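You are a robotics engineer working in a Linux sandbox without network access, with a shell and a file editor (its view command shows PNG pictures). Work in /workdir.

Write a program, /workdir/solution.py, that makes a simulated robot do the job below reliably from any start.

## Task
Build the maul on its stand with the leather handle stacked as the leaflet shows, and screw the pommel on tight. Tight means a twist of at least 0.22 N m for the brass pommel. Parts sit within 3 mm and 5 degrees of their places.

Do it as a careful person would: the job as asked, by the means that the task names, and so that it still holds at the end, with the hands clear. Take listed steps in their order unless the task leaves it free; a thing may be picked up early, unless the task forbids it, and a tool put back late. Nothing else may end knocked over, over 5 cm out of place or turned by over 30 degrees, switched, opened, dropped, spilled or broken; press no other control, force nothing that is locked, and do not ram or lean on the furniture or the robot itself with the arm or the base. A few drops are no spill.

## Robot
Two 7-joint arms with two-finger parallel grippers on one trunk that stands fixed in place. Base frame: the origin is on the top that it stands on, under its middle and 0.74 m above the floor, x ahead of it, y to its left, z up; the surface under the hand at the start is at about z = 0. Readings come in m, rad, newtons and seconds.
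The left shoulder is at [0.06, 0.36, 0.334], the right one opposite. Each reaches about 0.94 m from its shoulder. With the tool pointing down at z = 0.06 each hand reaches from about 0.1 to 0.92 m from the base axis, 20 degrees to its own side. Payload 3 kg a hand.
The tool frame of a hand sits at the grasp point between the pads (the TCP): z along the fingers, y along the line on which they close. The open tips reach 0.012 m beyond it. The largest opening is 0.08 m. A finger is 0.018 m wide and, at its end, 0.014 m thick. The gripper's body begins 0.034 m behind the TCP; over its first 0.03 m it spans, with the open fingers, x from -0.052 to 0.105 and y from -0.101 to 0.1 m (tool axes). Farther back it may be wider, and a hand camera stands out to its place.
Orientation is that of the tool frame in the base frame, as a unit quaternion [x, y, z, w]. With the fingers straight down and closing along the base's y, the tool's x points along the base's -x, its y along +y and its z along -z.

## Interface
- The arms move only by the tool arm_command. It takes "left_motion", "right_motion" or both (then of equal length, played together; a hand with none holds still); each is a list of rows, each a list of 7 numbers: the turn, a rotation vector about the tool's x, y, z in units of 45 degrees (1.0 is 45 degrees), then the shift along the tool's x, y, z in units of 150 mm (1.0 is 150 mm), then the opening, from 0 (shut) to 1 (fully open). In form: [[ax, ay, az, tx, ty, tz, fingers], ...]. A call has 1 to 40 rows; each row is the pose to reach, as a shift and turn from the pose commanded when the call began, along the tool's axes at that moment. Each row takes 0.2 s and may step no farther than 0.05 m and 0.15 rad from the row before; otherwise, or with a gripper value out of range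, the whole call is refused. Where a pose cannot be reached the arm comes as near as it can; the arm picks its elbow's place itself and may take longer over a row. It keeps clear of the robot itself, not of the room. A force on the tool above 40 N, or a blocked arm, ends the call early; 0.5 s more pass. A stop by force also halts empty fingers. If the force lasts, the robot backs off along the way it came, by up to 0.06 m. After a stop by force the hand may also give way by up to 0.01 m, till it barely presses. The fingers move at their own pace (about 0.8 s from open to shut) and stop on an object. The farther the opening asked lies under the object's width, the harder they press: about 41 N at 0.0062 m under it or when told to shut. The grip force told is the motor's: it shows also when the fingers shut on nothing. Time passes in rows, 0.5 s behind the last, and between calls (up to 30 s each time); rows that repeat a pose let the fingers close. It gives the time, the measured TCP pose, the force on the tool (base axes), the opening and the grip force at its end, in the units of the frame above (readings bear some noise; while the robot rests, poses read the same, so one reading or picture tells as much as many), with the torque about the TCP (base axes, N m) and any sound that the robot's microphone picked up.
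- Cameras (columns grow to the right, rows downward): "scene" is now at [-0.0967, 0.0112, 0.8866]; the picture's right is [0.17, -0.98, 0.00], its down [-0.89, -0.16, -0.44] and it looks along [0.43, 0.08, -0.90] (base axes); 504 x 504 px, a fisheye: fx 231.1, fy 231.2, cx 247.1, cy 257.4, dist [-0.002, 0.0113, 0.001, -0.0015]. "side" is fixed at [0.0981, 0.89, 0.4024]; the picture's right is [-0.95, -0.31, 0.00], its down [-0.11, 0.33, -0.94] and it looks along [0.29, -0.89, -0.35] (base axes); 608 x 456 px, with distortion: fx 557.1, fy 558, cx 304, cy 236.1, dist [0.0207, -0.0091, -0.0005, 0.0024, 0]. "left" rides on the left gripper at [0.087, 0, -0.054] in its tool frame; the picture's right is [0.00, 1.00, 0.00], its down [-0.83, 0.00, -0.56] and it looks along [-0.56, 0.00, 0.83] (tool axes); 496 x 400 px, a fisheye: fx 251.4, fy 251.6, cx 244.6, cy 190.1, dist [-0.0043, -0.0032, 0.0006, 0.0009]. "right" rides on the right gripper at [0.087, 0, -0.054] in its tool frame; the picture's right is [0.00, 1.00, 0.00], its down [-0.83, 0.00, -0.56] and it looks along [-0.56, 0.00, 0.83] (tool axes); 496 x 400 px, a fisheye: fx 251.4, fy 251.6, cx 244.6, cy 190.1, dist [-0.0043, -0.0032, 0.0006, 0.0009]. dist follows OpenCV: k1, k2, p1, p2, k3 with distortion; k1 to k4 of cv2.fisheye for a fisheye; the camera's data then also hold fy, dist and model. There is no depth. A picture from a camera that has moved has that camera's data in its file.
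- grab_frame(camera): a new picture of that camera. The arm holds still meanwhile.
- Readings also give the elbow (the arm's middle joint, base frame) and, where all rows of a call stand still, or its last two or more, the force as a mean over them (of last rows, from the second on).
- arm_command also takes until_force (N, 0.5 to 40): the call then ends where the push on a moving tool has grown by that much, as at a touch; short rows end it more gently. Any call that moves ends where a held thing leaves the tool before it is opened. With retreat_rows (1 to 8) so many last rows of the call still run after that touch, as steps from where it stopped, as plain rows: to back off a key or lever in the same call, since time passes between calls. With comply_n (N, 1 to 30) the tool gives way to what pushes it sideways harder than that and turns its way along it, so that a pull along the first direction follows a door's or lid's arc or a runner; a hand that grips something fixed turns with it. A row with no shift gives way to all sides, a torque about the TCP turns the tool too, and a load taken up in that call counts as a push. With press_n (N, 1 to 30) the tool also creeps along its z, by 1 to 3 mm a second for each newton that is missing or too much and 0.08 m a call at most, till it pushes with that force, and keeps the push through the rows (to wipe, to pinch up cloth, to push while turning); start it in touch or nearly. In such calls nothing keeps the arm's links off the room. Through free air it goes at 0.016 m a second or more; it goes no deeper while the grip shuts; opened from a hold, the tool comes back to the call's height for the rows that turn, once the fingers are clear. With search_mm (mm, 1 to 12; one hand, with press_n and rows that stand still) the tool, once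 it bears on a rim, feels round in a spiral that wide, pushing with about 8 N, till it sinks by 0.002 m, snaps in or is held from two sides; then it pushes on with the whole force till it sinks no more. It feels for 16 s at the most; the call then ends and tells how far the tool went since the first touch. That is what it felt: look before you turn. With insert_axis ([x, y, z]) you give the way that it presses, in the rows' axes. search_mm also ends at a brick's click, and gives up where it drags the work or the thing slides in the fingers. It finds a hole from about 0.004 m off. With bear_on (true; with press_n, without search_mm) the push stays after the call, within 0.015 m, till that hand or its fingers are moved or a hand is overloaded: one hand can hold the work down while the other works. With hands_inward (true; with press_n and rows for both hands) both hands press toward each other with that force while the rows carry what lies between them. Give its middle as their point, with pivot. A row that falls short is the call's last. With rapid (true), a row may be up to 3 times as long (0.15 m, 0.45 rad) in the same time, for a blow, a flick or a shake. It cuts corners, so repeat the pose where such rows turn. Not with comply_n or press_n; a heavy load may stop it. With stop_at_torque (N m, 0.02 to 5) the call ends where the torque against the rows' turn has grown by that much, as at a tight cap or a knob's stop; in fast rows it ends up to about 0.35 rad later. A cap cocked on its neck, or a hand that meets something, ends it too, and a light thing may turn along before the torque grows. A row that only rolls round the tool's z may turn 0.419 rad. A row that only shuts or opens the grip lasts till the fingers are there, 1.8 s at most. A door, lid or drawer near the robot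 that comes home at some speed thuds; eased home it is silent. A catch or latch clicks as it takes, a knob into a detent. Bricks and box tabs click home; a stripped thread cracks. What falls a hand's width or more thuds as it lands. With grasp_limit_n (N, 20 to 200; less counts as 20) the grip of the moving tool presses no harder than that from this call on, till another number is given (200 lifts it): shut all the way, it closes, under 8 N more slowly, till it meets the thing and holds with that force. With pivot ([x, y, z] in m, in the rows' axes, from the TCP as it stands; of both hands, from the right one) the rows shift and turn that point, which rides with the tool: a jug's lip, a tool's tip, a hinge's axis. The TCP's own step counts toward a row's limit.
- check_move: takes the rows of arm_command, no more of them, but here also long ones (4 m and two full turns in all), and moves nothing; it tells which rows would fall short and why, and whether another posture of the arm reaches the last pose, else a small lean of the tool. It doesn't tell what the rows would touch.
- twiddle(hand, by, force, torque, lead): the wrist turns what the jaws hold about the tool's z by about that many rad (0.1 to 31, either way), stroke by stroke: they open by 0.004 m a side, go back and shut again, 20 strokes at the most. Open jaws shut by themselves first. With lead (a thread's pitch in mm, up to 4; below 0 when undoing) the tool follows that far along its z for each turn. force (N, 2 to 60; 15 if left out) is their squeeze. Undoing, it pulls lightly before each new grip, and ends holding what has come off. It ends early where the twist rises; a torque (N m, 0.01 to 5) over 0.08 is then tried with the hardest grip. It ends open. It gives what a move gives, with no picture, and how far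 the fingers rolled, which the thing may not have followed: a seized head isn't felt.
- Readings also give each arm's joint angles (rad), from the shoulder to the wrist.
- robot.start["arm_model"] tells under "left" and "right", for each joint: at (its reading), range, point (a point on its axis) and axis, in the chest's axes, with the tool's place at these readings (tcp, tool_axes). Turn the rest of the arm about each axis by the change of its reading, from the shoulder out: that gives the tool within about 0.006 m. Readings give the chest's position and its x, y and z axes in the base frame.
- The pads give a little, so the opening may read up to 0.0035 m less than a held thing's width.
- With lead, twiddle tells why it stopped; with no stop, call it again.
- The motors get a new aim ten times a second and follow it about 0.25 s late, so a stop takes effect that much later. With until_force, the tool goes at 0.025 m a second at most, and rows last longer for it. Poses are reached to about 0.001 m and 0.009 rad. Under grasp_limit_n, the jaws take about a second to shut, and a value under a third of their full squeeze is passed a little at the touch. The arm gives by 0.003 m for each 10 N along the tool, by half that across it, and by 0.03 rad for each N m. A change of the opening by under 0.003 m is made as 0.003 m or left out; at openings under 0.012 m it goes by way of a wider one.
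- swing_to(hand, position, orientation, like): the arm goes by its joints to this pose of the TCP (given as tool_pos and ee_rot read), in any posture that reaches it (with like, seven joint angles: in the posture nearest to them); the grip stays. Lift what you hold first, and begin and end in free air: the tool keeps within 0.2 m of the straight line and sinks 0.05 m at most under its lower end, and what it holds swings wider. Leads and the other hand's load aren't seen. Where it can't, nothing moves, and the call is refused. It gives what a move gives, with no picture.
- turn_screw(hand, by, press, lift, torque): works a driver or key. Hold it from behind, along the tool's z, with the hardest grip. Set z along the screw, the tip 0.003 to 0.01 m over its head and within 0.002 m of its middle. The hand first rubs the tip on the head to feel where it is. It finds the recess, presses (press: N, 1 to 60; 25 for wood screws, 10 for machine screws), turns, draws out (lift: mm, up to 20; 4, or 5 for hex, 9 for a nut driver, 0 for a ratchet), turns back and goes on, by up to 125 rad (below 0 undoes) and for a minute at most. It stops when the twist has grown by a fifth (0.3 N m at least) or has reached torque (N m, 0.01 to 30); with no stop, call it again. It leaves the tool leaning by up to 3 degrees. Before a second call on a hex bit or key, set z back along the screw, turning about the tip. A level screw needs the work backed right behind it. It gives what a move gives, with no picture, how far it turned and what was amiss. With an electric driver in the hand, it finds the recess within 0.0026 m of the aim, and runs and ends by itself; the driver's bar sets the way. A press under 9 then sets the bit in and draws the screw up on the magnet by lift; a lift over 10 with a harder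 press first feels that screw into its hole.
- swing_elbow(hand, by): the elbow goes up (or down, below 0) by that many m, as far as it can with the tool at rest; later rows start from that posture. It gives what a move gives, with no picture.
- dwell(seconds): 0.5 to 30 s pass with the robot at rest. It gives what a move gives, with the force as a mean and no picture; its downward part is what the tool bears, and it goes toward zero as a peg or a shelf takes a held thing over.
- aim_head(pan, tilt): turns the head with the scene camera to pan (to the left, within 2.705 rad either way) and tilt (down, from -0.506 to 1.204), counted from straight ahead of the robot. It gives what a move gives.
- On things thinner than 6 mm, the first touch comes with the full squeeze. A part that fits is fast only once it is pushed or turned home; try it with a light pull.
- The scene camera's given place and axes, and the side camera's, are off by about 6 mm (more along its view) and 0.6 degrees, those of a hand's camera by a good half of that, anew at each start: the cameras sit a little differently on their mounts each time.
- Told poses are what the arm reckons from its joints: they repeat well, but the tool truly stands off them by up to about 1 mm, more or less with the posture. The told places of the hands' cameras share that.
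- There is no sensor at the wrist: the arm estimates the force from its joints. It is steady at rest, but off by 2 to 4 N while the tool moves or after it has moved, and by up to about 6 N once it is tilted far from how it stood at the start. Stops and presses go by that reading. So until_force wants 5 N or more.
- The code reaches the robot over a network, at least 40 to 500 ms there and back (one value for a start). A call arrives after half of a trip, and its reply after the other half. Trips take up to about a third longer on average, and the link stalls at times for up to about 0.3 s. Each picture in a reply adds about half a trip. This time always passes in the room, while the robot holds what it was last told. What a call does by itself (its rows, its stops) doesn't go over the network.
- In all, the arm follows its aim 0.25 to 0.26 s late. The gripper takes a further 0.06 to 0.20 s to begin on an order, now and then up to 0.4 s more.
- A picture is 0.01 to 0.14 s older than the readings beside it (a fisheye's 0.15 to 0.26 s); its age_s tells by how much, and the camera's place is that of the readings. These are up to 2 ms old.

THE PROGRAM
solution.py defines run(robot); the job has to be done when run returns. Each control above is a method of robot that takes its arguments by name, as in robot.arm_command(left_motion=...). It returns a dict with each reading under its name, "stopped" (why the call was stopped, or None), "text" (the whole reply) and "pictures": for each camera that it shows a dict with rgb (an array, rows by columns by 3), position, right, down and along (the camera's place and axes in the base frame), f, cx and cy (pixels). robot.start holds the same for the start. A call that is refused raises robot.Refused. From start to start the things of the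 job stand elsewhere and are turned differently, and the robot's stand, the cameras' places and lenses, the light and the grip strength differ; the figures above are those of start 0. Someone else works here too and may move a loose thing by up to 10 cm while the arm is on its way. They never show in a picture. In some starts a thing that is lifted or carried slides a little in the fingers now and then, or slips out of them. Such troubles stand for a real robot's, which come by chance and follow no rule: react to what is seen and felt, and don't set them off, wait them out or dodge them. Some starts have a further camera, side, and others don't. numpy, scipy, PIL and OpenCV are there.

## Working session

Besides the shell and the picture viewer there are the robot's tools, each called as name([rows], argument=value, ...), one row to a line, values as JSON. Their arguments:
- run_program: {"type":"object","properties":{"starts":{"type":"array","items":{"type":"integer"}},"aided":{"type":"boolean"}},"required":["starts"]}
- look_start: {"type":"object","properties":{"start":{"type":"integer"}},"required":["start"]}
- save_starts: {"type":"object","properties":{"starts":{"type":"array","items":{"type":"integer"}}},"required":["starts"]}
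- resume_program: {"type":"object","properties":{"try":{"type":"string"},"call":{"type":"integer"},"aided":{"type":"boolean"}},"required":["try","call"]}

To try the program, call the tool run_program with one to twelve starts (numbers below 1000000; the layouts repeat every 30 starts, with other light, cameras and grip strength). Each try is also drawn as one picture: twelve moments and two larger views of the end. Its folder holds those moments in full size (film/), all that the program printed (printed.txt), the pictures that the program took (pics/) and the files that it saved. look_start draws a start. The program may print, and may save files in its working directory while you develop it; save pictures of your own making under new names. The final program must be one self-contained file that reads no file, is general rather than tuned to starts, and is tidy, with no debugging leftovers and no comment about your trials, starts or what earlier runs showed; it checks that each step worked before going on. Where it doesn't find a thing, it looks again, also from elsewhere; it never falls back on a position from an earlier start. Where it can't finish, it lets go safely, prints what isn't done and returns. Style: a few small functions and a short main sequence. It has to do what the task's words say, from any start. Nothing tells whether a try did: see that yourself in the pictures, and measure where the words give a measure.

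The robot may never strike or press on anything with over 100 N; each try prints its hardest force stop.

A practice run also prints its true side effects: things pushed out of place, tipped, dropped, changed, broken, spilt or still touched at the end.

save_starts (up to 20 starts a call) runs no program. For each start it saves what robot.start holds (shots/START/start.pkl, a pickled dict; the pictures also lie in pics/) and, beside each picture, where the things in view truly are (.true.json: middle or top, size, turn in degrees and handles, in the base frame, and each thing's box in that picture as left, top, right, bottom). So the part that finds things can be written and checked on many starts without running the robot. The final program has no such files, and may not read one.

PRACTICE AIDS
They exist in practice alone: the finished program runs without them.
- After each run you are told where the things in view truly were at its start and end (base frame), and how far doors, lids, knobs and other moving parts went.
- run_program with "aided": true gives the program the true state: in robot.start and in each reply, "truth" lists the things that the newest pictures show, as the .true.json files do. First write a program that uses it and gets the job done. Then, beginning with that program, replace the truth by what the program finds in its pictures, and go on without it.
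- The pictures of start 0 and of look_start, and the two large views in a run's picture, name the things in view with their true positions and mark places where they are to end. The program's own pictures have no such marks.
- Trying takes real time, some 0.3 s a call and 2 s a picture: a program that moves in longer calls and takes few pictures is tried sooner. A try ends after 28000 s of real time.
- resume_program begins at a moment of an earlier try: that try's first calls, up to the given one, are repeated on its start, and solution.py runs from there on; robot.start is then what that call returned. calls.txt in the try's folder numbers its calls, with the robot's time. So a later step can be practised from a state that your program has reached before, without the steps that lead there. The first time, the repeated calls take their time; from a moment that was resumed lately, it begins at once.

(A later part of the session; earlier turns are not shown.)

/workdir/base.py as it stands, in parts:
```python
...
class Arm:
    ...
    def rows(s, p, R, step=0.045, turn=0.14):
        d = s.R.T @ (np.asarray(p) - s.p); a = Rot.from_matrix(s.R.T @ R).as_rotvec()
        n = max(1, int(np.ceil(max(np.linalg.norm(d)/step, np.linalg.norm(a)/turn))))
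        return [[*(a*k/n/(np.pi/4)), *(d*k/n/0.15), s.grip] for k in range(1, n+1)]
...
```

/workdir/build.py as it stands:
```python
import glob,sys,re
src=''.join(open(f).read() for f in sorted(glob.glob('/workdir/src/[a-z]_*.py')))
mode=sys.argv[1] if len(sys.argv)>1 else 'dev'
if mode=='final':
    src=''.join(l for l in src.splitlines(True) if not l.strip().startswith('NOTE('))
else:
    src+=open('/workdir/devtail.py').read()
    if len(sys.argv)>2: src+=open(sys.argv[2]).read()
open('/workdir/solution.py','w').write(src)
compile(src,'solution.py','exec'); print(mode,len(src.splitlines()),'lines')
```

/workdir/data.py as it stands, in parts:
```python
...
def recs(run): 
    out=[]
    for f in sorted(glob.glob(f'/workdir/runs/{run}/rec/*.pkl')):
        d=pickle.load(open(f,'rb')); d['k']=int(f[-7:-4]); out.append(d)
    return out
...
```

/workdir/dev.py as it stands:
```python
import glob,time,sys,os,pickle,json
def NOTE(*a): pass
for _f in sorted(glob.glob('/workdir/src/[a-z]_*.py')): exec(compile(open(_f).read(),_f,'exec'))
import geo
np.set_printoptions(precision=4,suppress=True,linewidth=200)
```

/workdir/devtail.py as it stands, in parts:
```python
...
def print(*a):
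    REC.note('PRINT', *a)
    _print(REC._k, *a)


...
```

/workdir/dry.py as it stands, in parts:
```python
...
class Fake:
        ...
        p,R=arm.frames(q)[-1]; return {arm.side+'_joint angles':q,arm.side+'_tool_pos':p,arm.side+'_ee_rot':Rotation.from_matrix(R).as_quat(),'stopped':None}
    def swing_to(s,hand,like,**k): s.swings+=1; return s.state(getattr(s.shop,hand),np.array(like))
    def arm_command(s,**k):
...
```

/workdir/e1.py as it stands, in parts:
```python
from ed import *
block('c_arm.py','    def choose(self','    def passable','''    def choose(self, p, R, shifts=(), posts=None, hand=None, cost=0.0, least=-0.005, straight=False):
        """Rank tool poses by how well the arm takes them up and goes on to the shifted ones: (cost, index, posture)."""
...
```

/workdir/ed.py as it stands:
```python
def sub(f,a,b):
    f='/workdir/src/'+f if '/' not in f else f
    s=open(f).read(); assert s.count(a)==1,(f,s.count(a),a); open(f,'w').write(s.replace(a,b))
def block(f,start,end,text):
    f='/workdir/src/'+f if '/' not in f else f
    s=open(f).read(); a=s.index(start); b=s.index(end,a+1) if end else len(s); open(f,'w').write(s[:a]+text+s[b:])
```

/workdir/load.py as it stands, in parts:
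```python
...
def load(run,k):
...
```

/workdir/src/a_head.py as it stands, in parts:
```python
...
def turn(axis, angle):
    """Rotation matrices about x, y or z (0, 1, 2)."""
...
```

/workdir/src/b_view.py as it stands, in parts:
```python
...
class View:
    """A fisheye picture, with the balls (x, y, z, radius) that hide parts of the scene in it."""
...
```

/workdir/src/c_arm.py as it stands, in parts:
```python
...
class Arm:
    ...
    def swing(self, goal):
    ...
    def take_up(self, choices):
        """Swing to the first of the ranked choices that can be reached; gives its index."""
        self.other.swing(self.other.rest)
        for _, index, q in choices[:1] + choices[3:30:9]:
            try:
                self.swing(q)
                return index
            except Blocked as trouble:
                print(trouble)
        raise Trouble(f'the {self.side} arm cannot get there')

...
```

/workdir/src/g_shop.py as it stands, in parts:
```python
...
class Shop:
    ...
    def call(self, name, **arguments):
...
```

View /workdir/v/m.png

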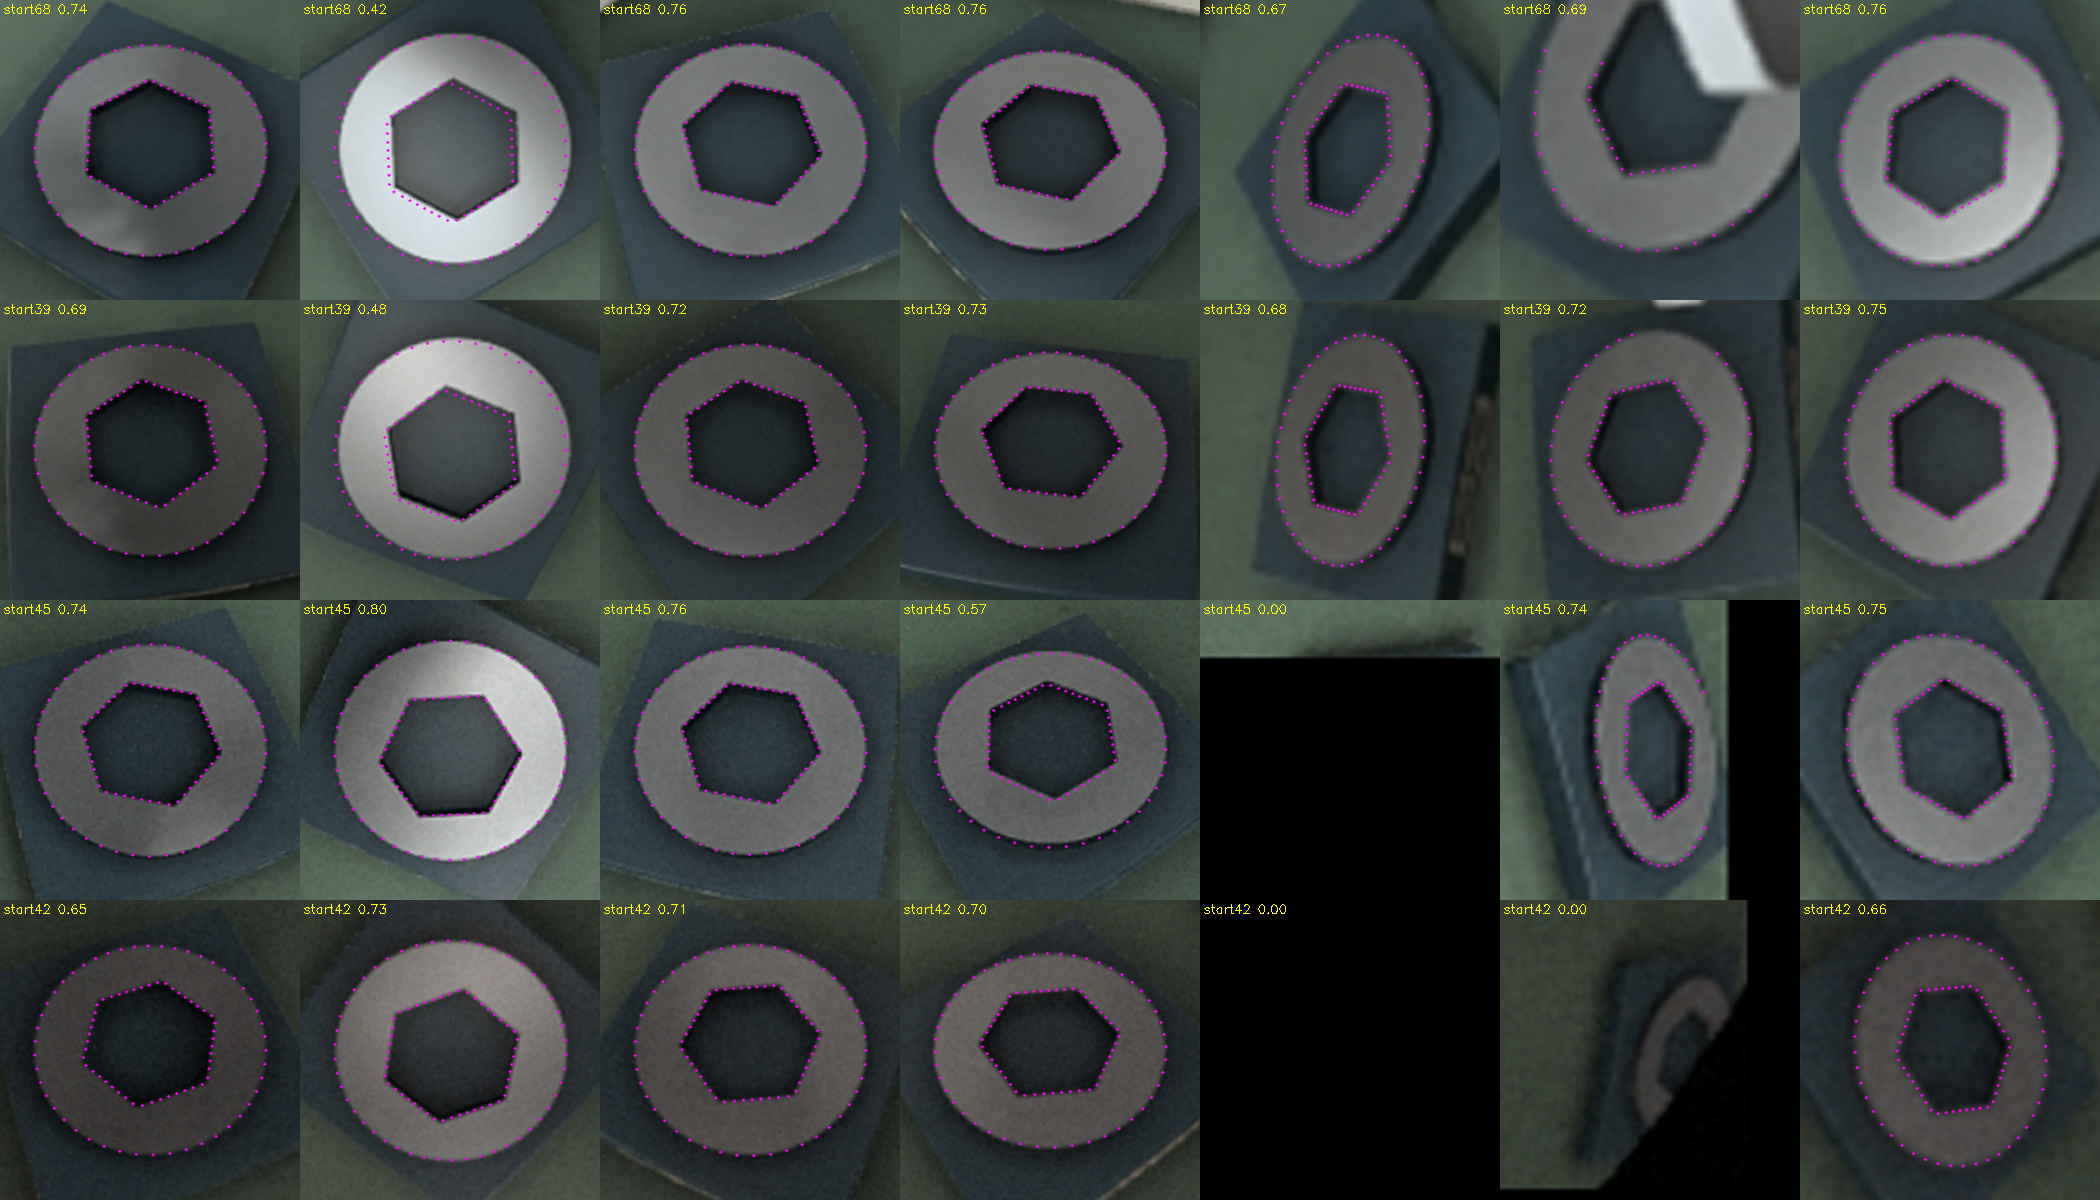

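```bash
cd /workdir && cat load.py; cat > t.py <<'EOF'
from data import *
def calls(run):
    f=open(f'/workdir/runs/{run}/all.pkl','rb'); out=[]
    while True:
        try: out.append(pickle.load(f))
        except EOFError: return out
for run in ('029_start68','025_start45','024_start39'):
    try: C=calls(run)
    except Exception as e: print(e); continue
    D={d['k']:d for d in recs(run)}
    for (k,n,tag,kw,r),(k2,n2,tag2,kw2,r2) in zip(C[:31],C[1:32]):
        if n2=='grab_frame' and k>13:
            s=kw2['camera']; pic=D[k2]['pic']
            p=np.array(r[s+'_tool_pos']); R=Rotation.from_quat(r[s+'_ee_rot']).as_matrix()
            v=View(pic)
            print(run,k2,s,'cam in tool',(R.T@(v.p-p)*1e3).round(2),'age',pic.get('age_s'),'t',r.get('time'),r2.get('time'),'miss',((p-kw['position'])*1e3).round(1),'dq',(np.array(r[s+'_joint angles'])-kw['like']).round(2), 'F',r[s+'_contact_force'])
    print(list(r2), list(pic))
EOF
python t.py
```

```text
from dry import *
def load(run,k):
    n=int(run.split('start')[1]); f=Fake(geo.start(n%30)); S=f.shop=Shop(f)
    s=pickle.load(open(f'runs/{run}/state/{k:03d}.pkl','rb'))
    T=lambda d:None if d is None else Thing(**{k:v for k,v in d.items() if k in Thing.__dataclass_fields__})
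    S.room=Room(**s['room']); S.maul=T(s['maul']); S.loose=[T(t) for t in s['loose']]
    for key in s:
        if key not in('room','maul','loose','arms'): setattr(S,key,s[key])
    for a,(o,h,m) in zip(S.arms,s['arms']): a.opening,a.held,a.mount=o,T(h),m
    with open(f'runs/{run}/all.pkl','rb') as fh:
        while True:
            try: kk,name,tag,kw,r=pickle.load(fh)
            except EOFError: break
            if kk>k: break
            S.readings.update(r)
    return f,S
029_start68 16 right cam in tool [ 86.93   0.17 -52.42] age 0.228 t 32.4 None miss [-0.2 -0.  -0.4] dq [-0.03  0.    0.03  0.   -0.02 -0.01  0.01] F [1.0, 1.5, 0.7]
029_start68 18 right cam in tool [ 86.77  -0.59 -52.41] age 0.239 t 34.5 None miss [ 0.2 -0.1 -0.1] dq [ 0.01 -0.   -0.01  0.    0.01 -0.   -0.  ] F [1.6, 0.5, 0.6]
029_start68 20 right cam in tool [ 86.15  -0.19 -52.6 ] age 0.229 t 37.3 None miss [-0.5  0.4  0.5] dq [-0.04 -0.    0.04 -0.   -0.02  0.01  0.02] F [1.1, 0.4, 1.7]
029_start68 22 right cam in tool [ 86.9    0.04 -52.66] age 0.227 t 39.2 None miss [0.1 0.3 0.3] dq [-0.01  0.    0.01 -0.    0.    0.   -0.  ] F [0.1, 1.4, 1.4]
029_start68 25 left cam in tool [ 86.98  -0.37 -53.58] age 0.227 t 44.2 None miss [ 0.4 -0.3  0.2] dq [ 0.14 -0.01 -0.14 -0.    0.01 -0.   -0.01] F [0.1, -0.2, 0.5]
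029_start68 27 left cam in tool [ 87.04   0.33 -53.15] age 0.23 t 46.6 None miss [-0.1 -0.3  0.4] dq [ 0.01 -0.   -0.01  0.    0.   -0.    0.  ] F [-2.6, -0.9, -0.9]
029_start68 29 left cam in tool [ 86.8    0.51 -53.74] age 0.249 t 49.6 None miss [ 0.4 -0.4 -0.3] dq [-0.05  0.01  0.04  0.   -0.02 -0.01  0.02] F [-0.1, -1.8, 1.5]
029_start68 31 left cam in tool [ 86.54   0.42 -53.21] age 0.237 t 52.4 None miss [ 0.1 -0.5  0.3] dq [-0.09  0.    0.09 -0.    0.02  0.   -0.01] F [-0.6, -0.6, 0.1]
['stopped', 'text', 'time', 'left_tool_pos', 'left_ee_rot', 'left_contact_force', 'left_ft_torque', 'left_width', 'left_grasp_force', 'left_joint angles', 'left_elbow', 'right_tool_pos', 'right_ee_rot', 'right_contact_force', 'right_ft_torque', 'right_width', 'right_grasp_force', 'right_joint angles', 'right_elbow', 'chest position', 'chest axes', 'head pan, tilt'] ['position', 'right', 'down', 'along', 'f', 'cx', 'cy', 'fy', 'dist', 'model', 'age_s', 'rgb']
025_start45 16 right cam in tool [ 86.27  -0.32 -52.88] age 0.194 t 35.2 None miss [ 0.1  0.  -0.5] dq [ 0.06  0.02 -0.07  0.   -0.05 -0.01  0.04] F [-0.3, -0.1, -0.2]
025_start45 18 right cam in tool [ 85.63  -0.33 -53.31] age 0.185 t 38.1 None miss [-0.2 -0.1 -0.2] dq [ 0.   -0.   -0.01  0.    0.    0.   -0.01] F [-0.7, 1.0, 0.9]
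025_start45 20 right cam in tool [ 86.68   0.31 -52.51] age 0.188 t 41.1 None miss [ 0.2 -0.  -0.1] dq [ 0.15  0.01 -0.16 -0.   -0.03  0.    0.03] F [0.3, 0.5, -0.4]
025_start45 22 right cam in tool [ 86.64   0.42 -52.66] age 0.207 t 43.3 None miss [ 0.4 -0.4 -0. ] dq [-0.03 -0.    0.03  0.   -0.   -0.    0.  ] F [-0.8, 0.7, -0.1]
025_start45 25 left cam in tool [ 86.    -0.51 -53.9 ] age 0.201 t 49.5 None miss [ 0.3 -0.4  0.2] dq [-0.01  0.    0.01 -0.   -0.01  0.    0.01] F [0.2, 1.1, -0.4]
025_start45 27 left cam in tool [ 86.61  -0.51 -53.42] age 0.228 t 52.4 None miss [-0.1 -0.3  0.3] dq [-0.02  0.    0.03 -0.   -0.02  0.    0.02] F [-0.5, -1.1, 0.6]
025_start45 29 left cam in tool [ 87.81   0.22 -53.75] age 0.2 t 55.6 None miss [ 0.5 -0.2  0. ] dq [ 0.01  0.   -0.01 -0.    0.01  0.   -0.  ] F [0.3, 0.3, -0.5]
025_start45 31 left cam in tool [ 86.47  -0.51 -53.92] age 0.211 t 57.5 None miss [-0.1 -0.3  0.3] dq [-0.03  0.    0.03 -0.   -0.01  0.01  0.01] F [0.9, -1.0, -0.3]
['stopped', 'text', 'time', 'left_tool_pos', 'left_ee_rot', 'left_contact_force', 'left_ft_torque', 'left_width', 'left_grasp_force', 'left_joint angles', 'left_elbow', 'right_tool_pos', 'right_ee_rot', 'right_contact_force', 'right_ft_torque', 'right_width', 'right_grasp_force', 'right_joint angles', 'right_elbow', 'chest position', 'chest axes', 'head pan, tilt'] ['position', 'right', 'down', 'along', 'f', 'cx', 'cy', 'fy', 'dist', 'model', 'age_s', 'rgb']
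024_start39 16 right cam in tool [ 86.7   -0.14 -52.6 ] age 0.211 t 34.2 None miss [0.3 0.3 0.4] dq [-0.02 -0.    0.02 -0.   -0.01  0.    0.01] F [0.6, -1.7, 0.1]
024_start39 18 right cam in tool [ 85.88  -0.99 -52.97] age 0.232 t 36.6 None miss [ 0.4  0.1 -0.1] dq [ 0. -0. -0.  0.  0. -0.  0.] F [0.8, -3.3, 0.7]
024_start39 20 right cam in tool [ 86.4   -0.14 -52.63] age 0.225 t 39.2 None miss [-0.4 -0.4  0.4] dq [ 0.01 -0.   -0.01  0.   -0.   -0.    0.01] F [1.0, 0.1, -1.3]
024_start39 22 right cam in tool [ 86.5    0.02 -52.7 ] age 0.21 t 40.9 None miss [-0.2 -0.1 -0.1] dq [ 0.01 -0.   -0.01  0.    0.01 -0.   -0.01] F [0.8, -0.7, 0.0]
024_start39 25 left cam in tool [ 86.95  -0.25 -53.65] age 0.19 t 46.0 None miss [-0.5  0.1 -0.2] dq [ 0.05  0.   -0.05 -0.   -0.01  0.    0.01] F [1.0, 0.3, 0.9]
024_start39 27 left cam in tool [ 87.03   0.33 -53.12] age 0.181 t 48.3 None miss [ 0.1 -0.4  0.2] dq [-0.01  0.    0.01 -0.   -0.    0.    0.  ] F [-1.4, -0.1, -0.1]
024_start39 29 left cam in tool [ 86.5    0.51 -53.52] age 0.205 t 50.7 None miss [0.1 0.2 0.1] dq [ 0.06  0.   -0.06  0.   -0.01 -0.01  0.01] F [-0.4, -1.4, -0.1]
024_start39 31 left cam in tool [ 86.98   0.08 -53.65] age 0.196 t 52.7 None miss [0.3 0.4 0.3] dq [-0.03 -0.    0.03  0.    0.01 -0.   -0.01] F [0.2, 0.6, 0.9]
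['stopped', 'text', 'time', 'left_tool_pos', 'left_ee_rot', 'left_contact_force', 'left_ft_torque', 'left_width', 'left_grasp_force', 'left_joint angles', 'left_elbow', 'right_tool_pos', 'right_ee_rot', 'right_contact_force', 'right_ft_torque', 'right_width', 'right_grasp_force', 'right_joint angles', 'right_elbow', 'chest position', 'chest axes', 'head pan, tilt'] ['position', 'right', 'down', 'along', 'f', 'cx', 'cy', 'fy', 'dist', 'model', 'age_s', 'rgb']
```

```bash
cd /workdir && cat >> data.py <<'EOF'
def calls(run):
    f=open(f'/workdir/runs/{run}/all.pkl','rb'); out=[]
    while True:
        try: out.append(pickle.load(f))
        except EOFError: return out
EOF
cat > t.py <<'EOF'
from data import *
for run in ('029_start68','029_start49','029_start77','029_start84','029_start106','029_start107'):
    C=calls(run)
    D={d['k']:d for d in recs(run)}; rows=[]
    for (k,n,tag,kw,r),(k2,n2,tag2,kw2,r2) in zip(C,C[1:]):
        if n2=='grab_frame' and kw2['camera']!='scene':
            s=kw2['camera']; pic=D[k2]['pic']
            p=np.array(r[s+'_tool_pos']); R=Rotation.from_quat(r[s+'_ee_rot']).as_matrix()
            v=View(pic); rows.append((s,n,np.r_[R.T@(v.p-p),Rotation.from_matrix(R.T@v.R@turn(2,-np.pi/2)).as_rotvec()]*1e3))
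    for s in('left','right'):
        med=np.median([x for a,n,x in rows if a==s],0)
        for nn in('swing_to','arm_command'):
            X=np.array([x-med for a,n,x in rows if a==s and n==nn]); 
            if len(X): print(run,s,nn,len(X),X.std(0).round(2),abs(X).max(0).round(1))
print({k:v for k,v in [c for c in C if c[1]=='grab_frame'][0][4].items()})
print(pic['position'],pic['right'])
EOF
python t.py
```

```text
029_start68 left swing_to 22 [0.26 0.31 0.26 1.06 0.83 1.01] [0.6 0.9 0.5 3.6 2.  2.5]
029_start68 left arm_command 17 [0.23 0.19 0.22 0.81 0.92 0.88] [0.5 0.4 0.6 1.7 2.2 2.6]
029_start68 right swing_to 28 [0.29 0.29 0.27 1.11 1.16 0.93] [0.7 0.9 0.8 2.4 3.9 2.2]
029_start68 right arm_command 21 [0.34 0.26 0.24 1.24 1.16 0.87] [0.7 0.7 0.6 2.4 3.3 1.9]
029_start49 left swing_to 21 [0.33 0.38 0.45 1.15 1.45 2.26] [0.9 0.7 1.2 2.8 4.1 5.9]
029_start49 left arm_command 14 [0.39 0.25 0.33 1.17 1.49 0.83] [0.9 0.6 0.8 2.1 3.2 2.5]
029_start49 right swing_to 25 [0.4  0.54 0.45 2.09 2.06 2.31] [1.  1.4 1.3 7.8 6.4 6. ]
029_start49 right arm_command 20 [0.27 0.2  0.24 1.56 1.43 0.82] [0.6 0.4 0.5 6.5 5.8 2.2]
029_start77 left swing_to 27 [0.28 0.23 0.25 1.07 0.91 1.21] [0.8 0.9 0.6 2.8 2.1 3.1]
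029_start77 left arm_command 17 [0.24 0.28 0.17 0.95 0.72 0.47] [0.5 0.5 0.3 1.7 2.  1. ]
029_start77 right swing_to 31 [0.29 0.24 0.22 1.24 1.16 1.15] [0.7 0.6 0.9 3.7 4.2 2.9]
029_start77 right arm_command 22 [0.31 0.14 0.16 0.84 0.8  0.71] [0.5 0.3 0.4 1.6 1.5 1.7]
029_start84 left swing_to 22 [0.32 0.43 0.42 2.31 2.84 1.52] [0.8 0.9 1.  8.3 9.1 3.7]
029_start84 left arm_command 17 [0.12 0.24 0.21 1.14 0.93 0.93] [0.3 0.6 0.4 2.4 2.4 1.8]
029_start84 right swing_to 27 [0.35 0.3  0.34 1.63 1.61 2.07] [1.1 1.  0.8 5.8 4.1 6.7]
029_start84 right arm_command 20 [0.34 0.23 0.16 0.92 1.35 0.87] [0.9 0.5 0.5 2.3 2.8 1.8]
029_start106 left swing_to 29 [0.29 0.4  0.39 1.56 1.46 1.28] [0.8 0.8 1.4 4.1 4.7 3.4]
029_start106 left arm_command 18 [0.32 0.21 0.22 0.62 1.02 0.73] [0.8 0.6 0.5 1.1 2.7 1.5]
029_start106 right swing_to 34 [0.45 0.45 0.31 1.94 1.74 1.86] [1.3 2.1 0.9 6.5 5.6 5.1]
029_start106 right arm_command 21 [0.29 0.23 0.19 0.58 0.9  0.97] [0.7 0.5 0.4 1.1 2.9 2. ]
029_start107 left swing_to 22 [0.31 0.37 0.29 1.52 1.5  1.89] [0.5 0.8 0.9 4.4 3.8 5. ]
029_start107 left arm_command 15 [0.23 0.27 0.2  1.21 0.95 1.04] [0.6 0.5 0.3 2.2 2.  2.5]
029_start107 right swing_to 26 [0.38 0.32 0.3  1.52 1.5  1.66] [1.  0.9 0.9 3.6 4.6 3.9]
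029_start107 right arm_command 21 [0.3  0.29 0.27 0.8  1.19 0.73] [0.8 0.7 0.5 1.4 2.2 1.9]
{'stopped': None, 'text': 'taken', 'taken': ''}
[ 0.2553 -0.0591  0.313 ] [-0.9657  0.2595 -0.0008]
```

```bash
cd /workdir && cat > e_tmp.py <<'EOF'
from ed import *
sub('c_arm.py','''        """Swing to the first of the ranked choices that can be reached; gives its index."""''','''        """Swing to the first of the ranked choices that can be reached, and let the arm settle; gives its index."""''')
sub('c_arm.py','''                self.swing(q)
                return index''','''                self.swing(q)
                self.shop.call('dwell', seconds=0.5)
                return index''')
sub('/workdir/dry.py','''    def swing_to(''','''    def dwell(s,**k): return {}
    def swing_to(''')
EOF
python e_tmp.py
(python dry.py $(seq 0 2 29) > /tmp/d0.txt 2>&1 & python dry.py $(seq 1 2 29) > /tmp/d1.txt 2>&1; wait); cat /tmp/d0.txt /tmp/d1.txt
```

```text
0 rodL29 turL48 tanR47 swings 55 8s
2 rodL29 tanR48 natL47 turL47 blaL47 swings 49 7s
4 rodL29 blaL47 turL47 tanL29 swings 51 7s
6 rod:shaftL75 rodL14 blaL47 turL47 tanR47 natL62 blaR48 swings 57 8s
8 rod:facesL90 rod:shaftR75 rodR14 blaL61 turL47 blaR54 swings 62 13s
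10 rod:shaftL87 rodL14 blaL69 turL47 tanR48 swings 53 9s
12 rodL29 blaR48 tanR48 natL47 turL47 swings 46 8s
14 rodL14 blaR47 turL47 tanR55 swings 55 8s
16 rod:rimL130 rod:shaftR87 rodR14 blaR47 natR48 tanL47 tanR48 turL47 blaL47 swings 62 12s
18 rodL14 tanL69 tanR77 turL47 swings 50 7s
20 rodL29 tanR55 swings 48 7s
22 rodL14 blaL47 turL47 blaR47 swings 53 8s
24 rod:neckL106 rod:shaftR80 rodL14 blaR61 turL47 swings 58 9s
26 rod:shaftL80 rodR29 heaL47 blaL47 turL47 tanR47 blaR48 swings 51 8s
28 rodL14 turL47 tanL47 tanR48 blaR77 wasR47 swings 52 8s
1 rodL14 blaL39 tanR47 swings 48 7s
3 rod:shaftL87 rodL29 blaR48 turL48 natL47 tanR48 wasR47 swings 52 10s
5 rodL29 turL47 tanL61 blaL69 swings 51 6s
7 rodL14 turL47 tanL47 natL47 tanR48 swings 45 7s
9 rodL14 turL47 tanR55 swings 49 8s
11 rodL14 blaL61 turL47 swings 48 7s
13 rodL29 blaR48 turL47 tanR48 natL47 swings 53 7s
15 rodL29 turL47 tanR48 tanL47 wasR47 swings 53 8s
17 rod:neckL105 rod:shaftL87 rodR29 turL47 tanR48 natL47 swings 68 12s
19 rodL29 blaR48 natL77 redR48 wasR47 swings 57 9s
21 rodL14 blaL47 natL62 turL47 blaR69 swings 54 7s
23 rod:shaftL87 rodL29 tanL29 tanL47 tanR47 turL47 blaR47 wasR47 swings 59 9s
25 rodL29 turL47 tanR55 swings 54 9s
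27 rodL29 blaR54 redR48 tanR48 natL47 turL54 blaL47 wasR47 swings 64 15s
29 rodL14 turL47 tanR48 swings 53 10s
```

```bash
cd /workdir && python build.py dev && cp -r src /workdir/src_bak_031
```

```text
dev 1378 lines
```

run_program(starts=[136,166,137,144,128,138,139,148], aided=true)

```text
start 136: the program ran to its end; ended at 909 s after 472 calls; force stops 0; side effects: none; picture: runs/031_start136/film.png
truly, at the start (base frame, m): maul stand middle [0.341, 0.091, 0.013], turned -82.0 degrees; maul rod middle [0.325, 0.711, -0.015], turned 163.0 degrees; maul head middle [0.407, 0.359, 0.044], turned 73.0 degrees; brass bolster middle [0.399, 0.504, 0.015], turned -85.0 degrees; black leather disc middle [0.091, -0.139, 0.006], turned -20.0 degrees; turquoise leather spacer middle [0.258, 0.421, 0.02], turned -90.0 degrees; tan leather disc middle [0.401, -0.162, 0.015], turned 21.0 degrees; natural leather disc middle [0.41, 0.282, 0.015], turned 147.0 degrees; red leather spacer middle [0.26, -0.13, 0.02], turned -90.0 degrees; tan leather disc middle [0.206, 0.497, 0.011], turned -76.0 degrees; red leather spacer middle [0.33, -0.34, 0.02], turned -90.0 degrees; natural leather disc middle [0.301, -0.388, 0.012], turned 101.0 degrees; tan leather disc middle [0.117, -0.222, 0.006], turned 30.0 degrees; turquoise leather spacer middle [0.33, -0.27, 0.02], turned -90.0 degrees; black leather disc middle [0.258, 0.351, 0.015], turned -90.0 degrees; steel washer middle [0.26, -0.2, 0.019], turned -90.0 degrees
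truly, at the end (base frame, m): maul stand middle [0.341, 0.091, 0.013], turned -82.0 degrees; maul rod middle [0.341, 0.091, 0.122], turned -79.0 degrees; maul head middle [0.341, 0.091, 0.062], turned 84.0 degrees; brass bolster middle [0.341, 0.091, 0.102], turned -133.0 degrees; black leather disc middle [0.341, 0.091, 0.114], turned -69.0 degrees; turquoise leather spacer middle [0.34, 0.091, 0.197], turned -109.0 degrees; tan leather disc middle [0.341, 0.091, 0.131], turned 34.0 degrees; natural leather disc middle [0.34, 0.091, 0.177], turned 144.0 degrees; red leather spacer middle [0.34, 0.092, 0.151], turned -124.0 degrees; tan leather disc middle [0.34, 0.091, 0.16], turned -107.0 degrees; red leather spacer middle [0.34, 0.091, 0.168], turned -78.0 degrees; natural leather disc middle [0.341, 0.091, 0.143], turned 36.0 degrees; tan leather disc middle [0.34, 0.091, 0.189], turned -49.0 degrees; turquoise leather spacer middle [0.341, 0.091, 0.122], turned -109.0 degrees; black leather disc middle [0.34, 0.091, 0.206], turned -94.0 degrees; steel washer middle [0.34, 0.091, 0.213], turned -94.0 degrees
57 no free way for the left arm
72 the rod is not where it was; trying again
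470 The maul is built and its pommel is tight.
calls 472 real 1162 cpu 81

start 166: the program ran to its end; ended at 752 s after 468 calls; force stops 0; side effects: none; picture: runs/031_start166/film.png
truly, at the start (base frame, m): maul stand middle [0.341, 0.091, 0.013], turned -82.0 degrees; maul rod middle [0.325, 0.712, -0.015], turned 163.0 degrees; maul head middle [0.407, 0.36, 0.044], turned 73.0 degrees; brass bolster middle [0.398, 0.505, 0.015], turned -85.0 degrees; black leather disc middle [0.091, -0.139, 0.006], turned -20.0 degrees; turquoise leather spacer middle [0.258, 0.421, 0.02], turned -90.0 degrees; tan leather disc middle [0.401, -0.162, 0.015], turned 21.0 degrees; natural leather disc middle [0.41, 0.283, 0.015], turned 147.0 degrees; red leather spacer middle [0.26, -0.13, 0.02], turned -90.0 degrees; tan leather disc middle [0.206, 0.497, 0.011], turned -76.0 degrees; red leather spacer middle [0.33, -0.34, 0.02], turned -90.0 degrees; natural leather disc middle [0.301, -0.388, 0.012], turned 101.0 degrees; tan leather disc middle [0.117, -0.222, 0.006], turned 30.0 degrees; turquoise leather spacer middle [0.33, -0.27, 0.02], turned -90.0 degrees; black leather disc middle [0.258, 0.351, 0.015], turned -90.0 degrees; steel washer middle [0.26, -0.2, 0.019], turned -90.0 degrees
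truly, at the end (base frame, m): maul stand middle [0.341, 0.091, 0.013], turned -82.0 degrees; maul rod middle [0.341, 0.091, 0.122], turned -79.0 degrees; maul head middle [0.34, 0.091, 0.062], turned 52.0 degrees; brass bolster middle [0.341, 0.091, 0.102], turned -135.0 degrees; black leather disc middle [0.34, 0.091, 0.114], turned -52.0 degrees; turquoise leather spacer middle [0.34, 0.091, 0.122], turned -111.0 degrees; tan leather disc middle [0.34, 0.092, 0.189], turned 30.0 degrees; natural leather disc middle [0.34, 0.092, 0.143], turned 133.0 degrees; red leather spacer middle [0.34, 0.092, 0.151], turned -125.0 degrees; tan leather disc middle [0.34, 0.091, 0.131], turned -129.0 degrees; red leather spacer middle [0.34, 0.091, 0.168], turned -112.0 degrees; natural leather disc middle [0.34, 0.092, 0.177], turned 34.0 degrees; tan leather disc middle [0.34, 0.091, 0.16], turned -43.0 degrees; turquoise leather spacer middle [0.34, 0.092, 0.197], turned -68.0 degrees; black leather disc middle [0.34, 0.092, 0.206], turned -95.0 degrees; steel washer middle [0.34, 0.092, 0.213], turned -95.0 degrees
64 the rod slipped out of the fingers; trying again
464 The maul is built and its pommel is tight.
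calls 466 real 1091 cpu 78

start 137: the program ran to its end; ended at 682 s after 459 calls; force stops 0; side effects: none; picture: runs/031_start137/film.png
truly, at the start (base frame, m): maul stand middle [0.277, 0.024, 0.013], turned -30.0 degrees; maul rod middle [0.273, 0.673, 0.002], turned 91.0 degrees; maul head middle [0.388, 0.39, 0.044], turned -177.0 degrees; brass bolster middle [0.339, 0.255, 0.015], turned 23.0 degrees; black leather disc middle [0.1, -0.135, 0.006], turned 44.0 degrees; turquoise leather spacer middle [0.212, 0.424, 0.02], turned -91.0 degrees; tan leather disc middle [0.388, -0.31, 0.015], turned 71.0 degrees; natural leather disc middle [0.21, 0.284, 0.015], turned -91.0 degrees; red leather spacer middle [0.21, -0.13, 0.02], turned -90.0 degrees; tan leather disc middle [0.26, 0.438, 0.015], turned -11.0 degrees; red leather spacer middle [0.28, -0.34, 0.02], turned -90.0 degrees; natural leather disc middle [0.359, -0.102, 0.015], turned 121.0 degrees; tan leather disc middle [0.207, -0.312, 0.015], turned 98.0 degrees; turquoise leather spacer middle [0.28, -0.27, 0.02], turned -90.0 degrees; black leather disc middle [0.347, 0.503, 0.015], turned -159.0 degrees; steel washer middle [0.21, -0.2, 0.019], turned -90.0 degrees
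truly, at the end (base frame, m): maul stand middle [0.277, 0.024, 0.013], turned -30.0 degrees; maul rod middle [0.277, 0.024, 0.122], turned 33.0 degrees; maul head middle [0.277, 0.023, 0.062], turned 141.0 degrees; brass bolster middle [0.276, 0.023, 0.102], turned 14.0 degrees; black leather disc middle [0.277, 0.023, 0.206], turned 18.0 degrees; turquoise leather spacer middle [0.277, 0.023, 0.122], turned -132.0 degrees; tan leather disc middle [0.277, 0.024, 0.189], turned 134.0 degrees; natural leather disc middle [0.277, 0.024, 0.177], turned -58.0 degrees; red leather spacer middle [0.277, 0.024, 0.168], turned -116.0 degrees; tan leather disc middle [0.276, 0.024, 0.131], turned -102.0 degrees; red leather spacer middle [0.276, 0.024, 0.151], turned -57.0 degrees; natural leather disc middle [0.277, 0.024, 0.143], turned -133.0 degrees; tan leather disc middle [0.277, 0.024, 0.16], turned 129.0 degrees; turquoise leather spacer middle [0.277, 0.024, 0.197], turned -49.0 degrees; black leather disc middle [0.276, 0.024, 0.114], turned 129.0 degrees; steel washer middle [0.277, 0.023, 0.213], turned -117.0 degrees
456 The maul is built and its pommel is tight.
calls 458 real 981 cpu 66

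start 144: the program ran to its end; ended at 686 s after 444 calls; force stops 0; side effects: none; picture: runs/031_start144/film.png
truly, at the start (base frame, m): maul stand middle [0.356, 0.009, 0.013], turned 160.0 degrees; maul rod middle [0.362, 0.631, 0.0], turned 5.0 degrees; maul head middle [0.367, 0.258, 0.044], turned 117.0 degrees; brass bolster middle [0.453, 0.304, 0.011], turned -123.0 degrees; black leather disc middle [0.206, -0.381, 0.011], turned -64.0 degrees; turquoise leather spacer middle [0.26, 0.36, 0.02], turned -90.0 degrees; tan leather disc middle [0.348, -0.182, 0.015], turned -22.0 degrees; natural leather disc middle [0.26, 0.22, 0.015], turned -90.0 degrees; red leather spacer middle [0.26, -0.18, 0.02], turned -90.0 degrees; tan leather disc middle [0.368, 0.362, 0.015], turned 132.0 degrees; red leather spacer middle [0.33, -0.39, 0.02], turned -90.0 degrees; natural leather disc middle [0.382, -0.32, 0.015], turned 80.0 degrees; tan leather disc middle [0.193, -0.236, 0.006], turned -141.0 degrees; turquoise leather spacer middle [0.33, -0.32, 0.02], turned -90.0 degrees; black leather disc middle [0.438, 0.413, 0.015], turned -166.0 degrees; steel washer middle [0.26, -0.25, 0.019], turned -90.0 degrees
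truly, at the end (base frame, m): maul stand middle [0.356, 0.008, 0.013], turned 160.0 degrees; maul rod middle [0.356, 0.008, 0.122], turned 43.0 degrees; maul head middle [0.356, 0.009, 0.062], turned 100.0 degrees; brass bolster middle [0.356, 0.008, 0.102], turned -171.0 degrees; black leather disc middle [0.356, 0.009, 0.206], turned 39.0 degrees; turquoise leather spacer middle [0.356, 0.009, 0.122], turned -62.0 degrees; tan leather disc middle [0.356, 0.009, 0.16], turned -40.0 degrees; natural leather disc middle [0.356, 0.009, 0.143], turned -77.0 degrees; red leather spacer middle [0.356, 0.009, 0.151], turned -107.0 degrees; tan leather disc middle [0.356, 0.009, 0.131], turned 99.0 degrees; red leather spacer middle [0.356, 0.009, 0.168], turned -52.0 degrees; natural leather disc middle [0.356, 0.009, 0.177], turned 107.0 degrees; tan leather disc middle [0.356, 0.009, 0.189], turned -173.0 degrees; turquoise leather spacer middle [0.356, 0.009, 0.197], turned -78.0 degrees; black leather disc middle [0.356, 0.008, 0.114], turned 132.0 degrees; steel washer middle [0.356, 0.009, 0.213], turned -108.0 degrees
441 The maul is built and its pommel is tight.
calls 443 real 1067 cpu 62

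start 128: the program ran to its end; ended at 768 s after 526 calls; force stops 0; side effects: none; picture: runs/031_start128/film.png
truly, at the start (base frame, m): maul stand middle [0.353, 0.069, 0.013], turned -118.0 degrees; maul rod middle [0.581, 0.376, 0.014], turned -3.0 degrees; maul head middle [0.34, 0.49, 0.044], turned 21.0 degrees; brass bolster middle [0.373, 0.411, 0.015], turned -47.0 degrees; black leather disc middle [0.132, -0.251, 0.006], turned 167.0 degrees; turquoise leather spacer middle [0.26, 0.41, 0.02], turned -90.0 degrees; tan leather disc middle [0.39, -0.121, 0.015], turned -137.0 degrees; natural leather disc middle [0.362, 0.326, 0.015], turned 81.0 degrees; red leather spacer middle [0.26, -0.13, 0.02], turned -90.0 degrees; tan leather disc middle [0.387, 0.241, 0.015], turned -166.0 degrees; red leather spacer middle [0.33, -0.34, 0.02], turned -90.0 degrees; natural leather disc middle [0.446, -0.21, 0.013], turned 159.0 degrees; tan leather disc middle [0.261, -0.283, 0.015], turned -123.0 degrees; turquoise leather spacer middle [0.33, -0.27, 0.02], turned -90.0 degrees; black leather disc middle [0.207, 0.423, 0.011], turned -179.0 degrees; steel washer middle [0.26, -0.2, 0.019], turned -90.0 degrees
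truly, at the end (base frame, m): maul stand middle [0.353, 0.069, 0.013], turned -118.0 degrees; maul rod middle [0.353, 0.069, 0.122], turned 122.0 degrees; maul head middle [0.353, 0.069, 0.062], turned -8.0 degrees; brass bolster middle [0.354, 0.069, 0.103], turned -75.0 degrees; black leather disc middle [0.353, 0.069, 0.114], turned 77.0 degrees; turquoise leather spacer middle [0.353, 0.069, 0.197], turned 175.0 degrees; tan leather disc middle [0.354, 0.069, 0.188], turned -65.0 degrees; natural leather disc middle [0.354, 0.069, 0.176], turned 46.0 degrees; red leather spacer middle [0.353, 0.069, 0.151], turned -155.0 degrees; tan leather disc middle [0.354, 0.069, 0.159], turned -169.0 degrees; red leather spacer middle [0.354, 0.069, 0.168], turned -94.0 degrees; natural leather disc middle [0.354, 0.069, 0.143], turned 92.0 degrees; tan leather disc middle [0.354, 0.069, 0.131], turned -137.0 degrees; turquoise leather spacer middle [0.354, 0.069, 0.122], turned -107.0 degrees; black leather disc middle [0.354, 0.069, 0.205], turned 101.0 degrees; steel washer middle [0.717, -0.046, 0.002], turned 47.0 degrees
178 the left hand fell short; trying again
361 the tan disc slipped out of the fingers; trying again
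463 the washer slipped out of the fingers; trying again
485 no washer in view; trying again
505 no washer in view; trying again
525 no washer in view
525 giving up. Not done: washer, pommel, tightening the pommel
calls 526 real 895 cpu 91

start 138: the program ran to its end; ended at 606 s after 405 calls; force stops 0; side effects: none; picture: runs/031_start138/film.png
truly, at the start (base frame, m): maul stand middle [0.311, 0.072, 0.013], turned -95.0 degrees; maul rod middle [0.365, 0.435, 0.113], turned -90.0 degrees; maul head middle [0.455, 0.416, 0.041], turned 23.0 degrees; brass bolster middle [0.365, 0.27, 0.015], turned -90.0 degrees; black leather disc middle [0.281, -0.28, 0.015], turned 171.0 degrees; turquoise leather spacer middle [0.26, 0.41, 0.02], turned -90.0 degrees; tan leather disc middle [0.376, -0.201, 0.015], turned -70.0 degrees; natural leather disc middle [0.26, 0.27, 0.015], turned -90.0 degrees; red leather spacer middle [0.26, -0.13, 0.02], turned -90.0 degrees; tan leather disc middle [0.215, 0.518, 0.013], turned -72.0 degrees; red leather spacer middle [0.33, -0.34, 0.02], turned -90.0 degrees; natural leather disc middle [0.411, -0.347, 0.015], turned -74.0 degrees; tan leather disc middle [0.214, -0.325, 0.013], turned 84.0 degrees; turquoise leather spacer middle [0.33, -0.27, 0.02], turned -90.0 degrees; black leather disc middle [0.329, 0.512, 0.015], turned 47.0 degrees; steel washer middle [0.26, -0.2, 0.019], turned -90.0 degrees
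truly, at the end (base frame, m): maul stand middle [0.311, 0.072, 0.013], turned -95.0 degrees; maul rod middle [0.311, 0.072, 0.122], turned -92.0 degrees; maul head middle [0.311, 0.072, 0.062], turned -9.0 degrees; brass bolster middle [0.311, 0.071, 0.102], turned -166.0 degrees; black leather disc middle [0.311, 0.072, 0.114], turned 132.0 degrees; turquoise leather spacer middle [0.31, 0.071, 0.122], turned -92.0 degrees; tan leather disc middle [0.311, 0.072, 0.131], turned -67.0 degrees; natural leather disc middle [0.311, 0.071, 0.143], turned -121.0 degrees; red leather spacer middle [0.311, 0.072, 0.151], turned 179.0 degrees; tan leather disc middle [0.311, 0.071, 0.16], turned -67.0 degrees; red leather spacer middle [0.311, 0.072, 0.168], turned -62.0 degrees; natural leather disc middle [0.311, 0.071, 0.177], turned -61.0 degrees; tan leather disc middle [0.311, 0.072, 0.189], turned 40.0 degrees; turquoise leather spacer middle [0.311, 0.072, 0.197], turned -62.0 degrees; black leather disc middle [0.311, 0.072, 0.206], turned -2.0 degrees; steel washer middle [0.311, 0.071, 0.213], turned -123.0 degrees
403 The maul is built and its pommel is tight.
calls 405 real 1007 cpu 60

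start 139: the program ran to its end; ended at 654 s after 409 calls; force stops 0; side effects: none; picture: runs/031_start139/film.png
truly, at the start (base frame, m): maul stand middle [0.358, -0.196, 0.013], turned 153.0 degrees; maul rod middle [0.364, 0.333, 0.113], turned 89.0 degrees; maul head middle [0.358, 0.159, 0.044], turned -90.0 degrees; brass bolster middle [0.444, 0.211, 0.011], turned 106.0 degrees; black leather disc middle [0.235, -0.461, 0.015], turned -180.0 degrees; turquoise leather spacer middle [0.252, 0.224, 0.02], turned -90.0 degrees; tan leather disc middle [0.4, -0.538, 0.015], turned 58.0 degrees; natural leather disc middle [0.207, 0.322, 0.013], turned 125.0 degrees; red leather spacer middle [0.26, -0.33, 0.02], turned -90.0 degrees; tan leather disc middle [0.365, 0.06, 0.015], turned -119.0 degrees; red leather spacer middle [0.33, -0.54, 0.02], turned -90.0 degrees; natural leather disc middle [0.402, -0.339, 0.015], turned -92.0 degrees; tan leather disc middle [0.235, -0.555, 0.015], turned -40.0 degrees; turquoise leather spacer middle [0.33, -0.47, 0.02], turned -90.0 degrees; black leather disc middle [0.422, 0.274, 0.015], turned -86.0 degrees; steel washer middle [0.26, -0.4, 0.019], turned -90.0 degrees
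truly, at the end (base frame, m): maul stand middle [0.358, -0.197, 0.013], turned 152.0 degrees; maul rod middle [0.358, -0.197, 0.122], turned 155.0 degrees; maul head middle [0.359, -0.197, 0.062], turned 110.0 degrees; brass bolster middle [0.358, -0.197, 0.102], turned 125.0 degrees; black leather disc middle [0.358, -0.197, 0.114], turned -95.0 degrees; turquoise leather spacer middle [0.358, -0.197, 0.122], turned -26.0 degrees; tan leather disc middle [0.358, -0.197, 0.16], turned 92.0 degrees; natural leather disc middle [0.358, -0.197, 0.143], turned -149.0 degrees; red leather spacer middle [0.358, -0.197, 0.151], turned -25.0 degrees; tan leather disc middle [0.358, -0.197, 0.131], turned 125.0 degrees; red leather spacer middle [0.358, -0.197, 0.168], turned -56.0 degrees; natural leather disc middle [0.358, -0.197, 0.177], turned -72.0 degrees; tan leather disc middle [0.358, -0.197, 0.189], turned -50.0 degrees; turquoise leather spacer middle [0.358, -0.197, 0.197], turned -71.0 degrees; black leather disc middle [0.358, -0.197, 0.206], turned 144.0 degrees; steel washer middle [0.358, -0.197, 0.213], turned -56.0 degrees
407 The maul is built and its pommel is tight.
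calls 409 real 1010 cpu 62

start 148: the program ran to its end; ended at 702 s after 430 calls; force stops 0; side effects: none; picture: runs/031_start148/film.png
truly, at the start (base frame, m): maul stand middle [0.345, -0.02, 0.013], turned -73.0 degrees; maul rod middle [0.381, 0.372, 0.113], turned -123.0 degrees; maul head middle [0.381, 0.233, 0.044], turned -2.0 degrees; brass bolster middle [0.365, 0.17, 0.015], turned -90.0 degrees; black leather disc middle [0.209, -0.354, 0.013], turned -102.0 degrees; turquoise leather spacer middle [0.26, 0.31, 0.02], turned -90.0 degrees; tan leather disc middle [0.38, -0.401, 0.015], turned 81.0 degrees; natural leather disc middle [0.454, 0.278, 0.011], turned 88.0 degrees; red leather spacer middle [0.26, -0.227, 0.02], turned -93.0 degrees; tan leather disc middle [0.265, 0.412, 0.015], turned 22.0 degrees; red leather spacer middle [0.321, -0.44, 0.02], turned -93.0 degrees; natural leather disc middle [0.332, -0.193, 0.015], turned 30.0 degrees; tan leather disc middle [0.158, -0.26, 0.006], turned 75.0 degrees; turquoise leather spacer middle [0.324, -0.37, 0.02], turned -93.0 degrees; black leather disc middle [0.26, 0.24, 0.015], turned -90.0 degrees; steel washer middle [0.257, -0.297, 0.019], turned -93.0 degrees
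truly, at the end (base frame, m): maul stand middle [0.345, -0.02, 0.013], turned -73.0 degrees; maul rod middle [0.345, -0.02, 0.122], turned 170.0 degrees; maul head middle [0.345, -0.02, 0.062], turned -27.0 degrees; brass bolster middle [0.345, -0.02, 0.102], turned -80.0 degrees; black leather disc middle [0.345, -0.021, 0.206], turned -156.0 degrees; turquoise leather spacer middle [0.345, -0.021, 0.122], turned -84.0 degrees; tan leather disc middle [0.345, -0.021, 0.16], turned 119.0 degrees; natural leather disc middle [0.345, -0.021, 0.177], turned 109.0 degrees; red leather spacer middle [0.344, -0.02, 0.151], turned -115.0 degrees; tan leather disc middle [0.345, -0.02, 0.131], turned 15.0 degrees; red leather spacer middle [0.345, -0.021, 0.168], turned -55.0 degrees; natural leather disc middle [0.344, -0.021, 0.143], turned 38.0 degrees; tan leather disc middle [0.344, -0.021, 0.189], turned 38.0 degrees; turquoise leather spacer middle [0.345, -0.021, 0.197], turned -85.0 degrees; black leather disc middle [0.345, -0.02, 0.114], turned -54.0 degrees; steel washer middle [0.345, -0.021, 0.213], turned -68.0 degrees
94 the fingers did not get the bolster; trying again
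428 The maul is built and its pommel is tight.
calls 430 real 997 cpu 70
```

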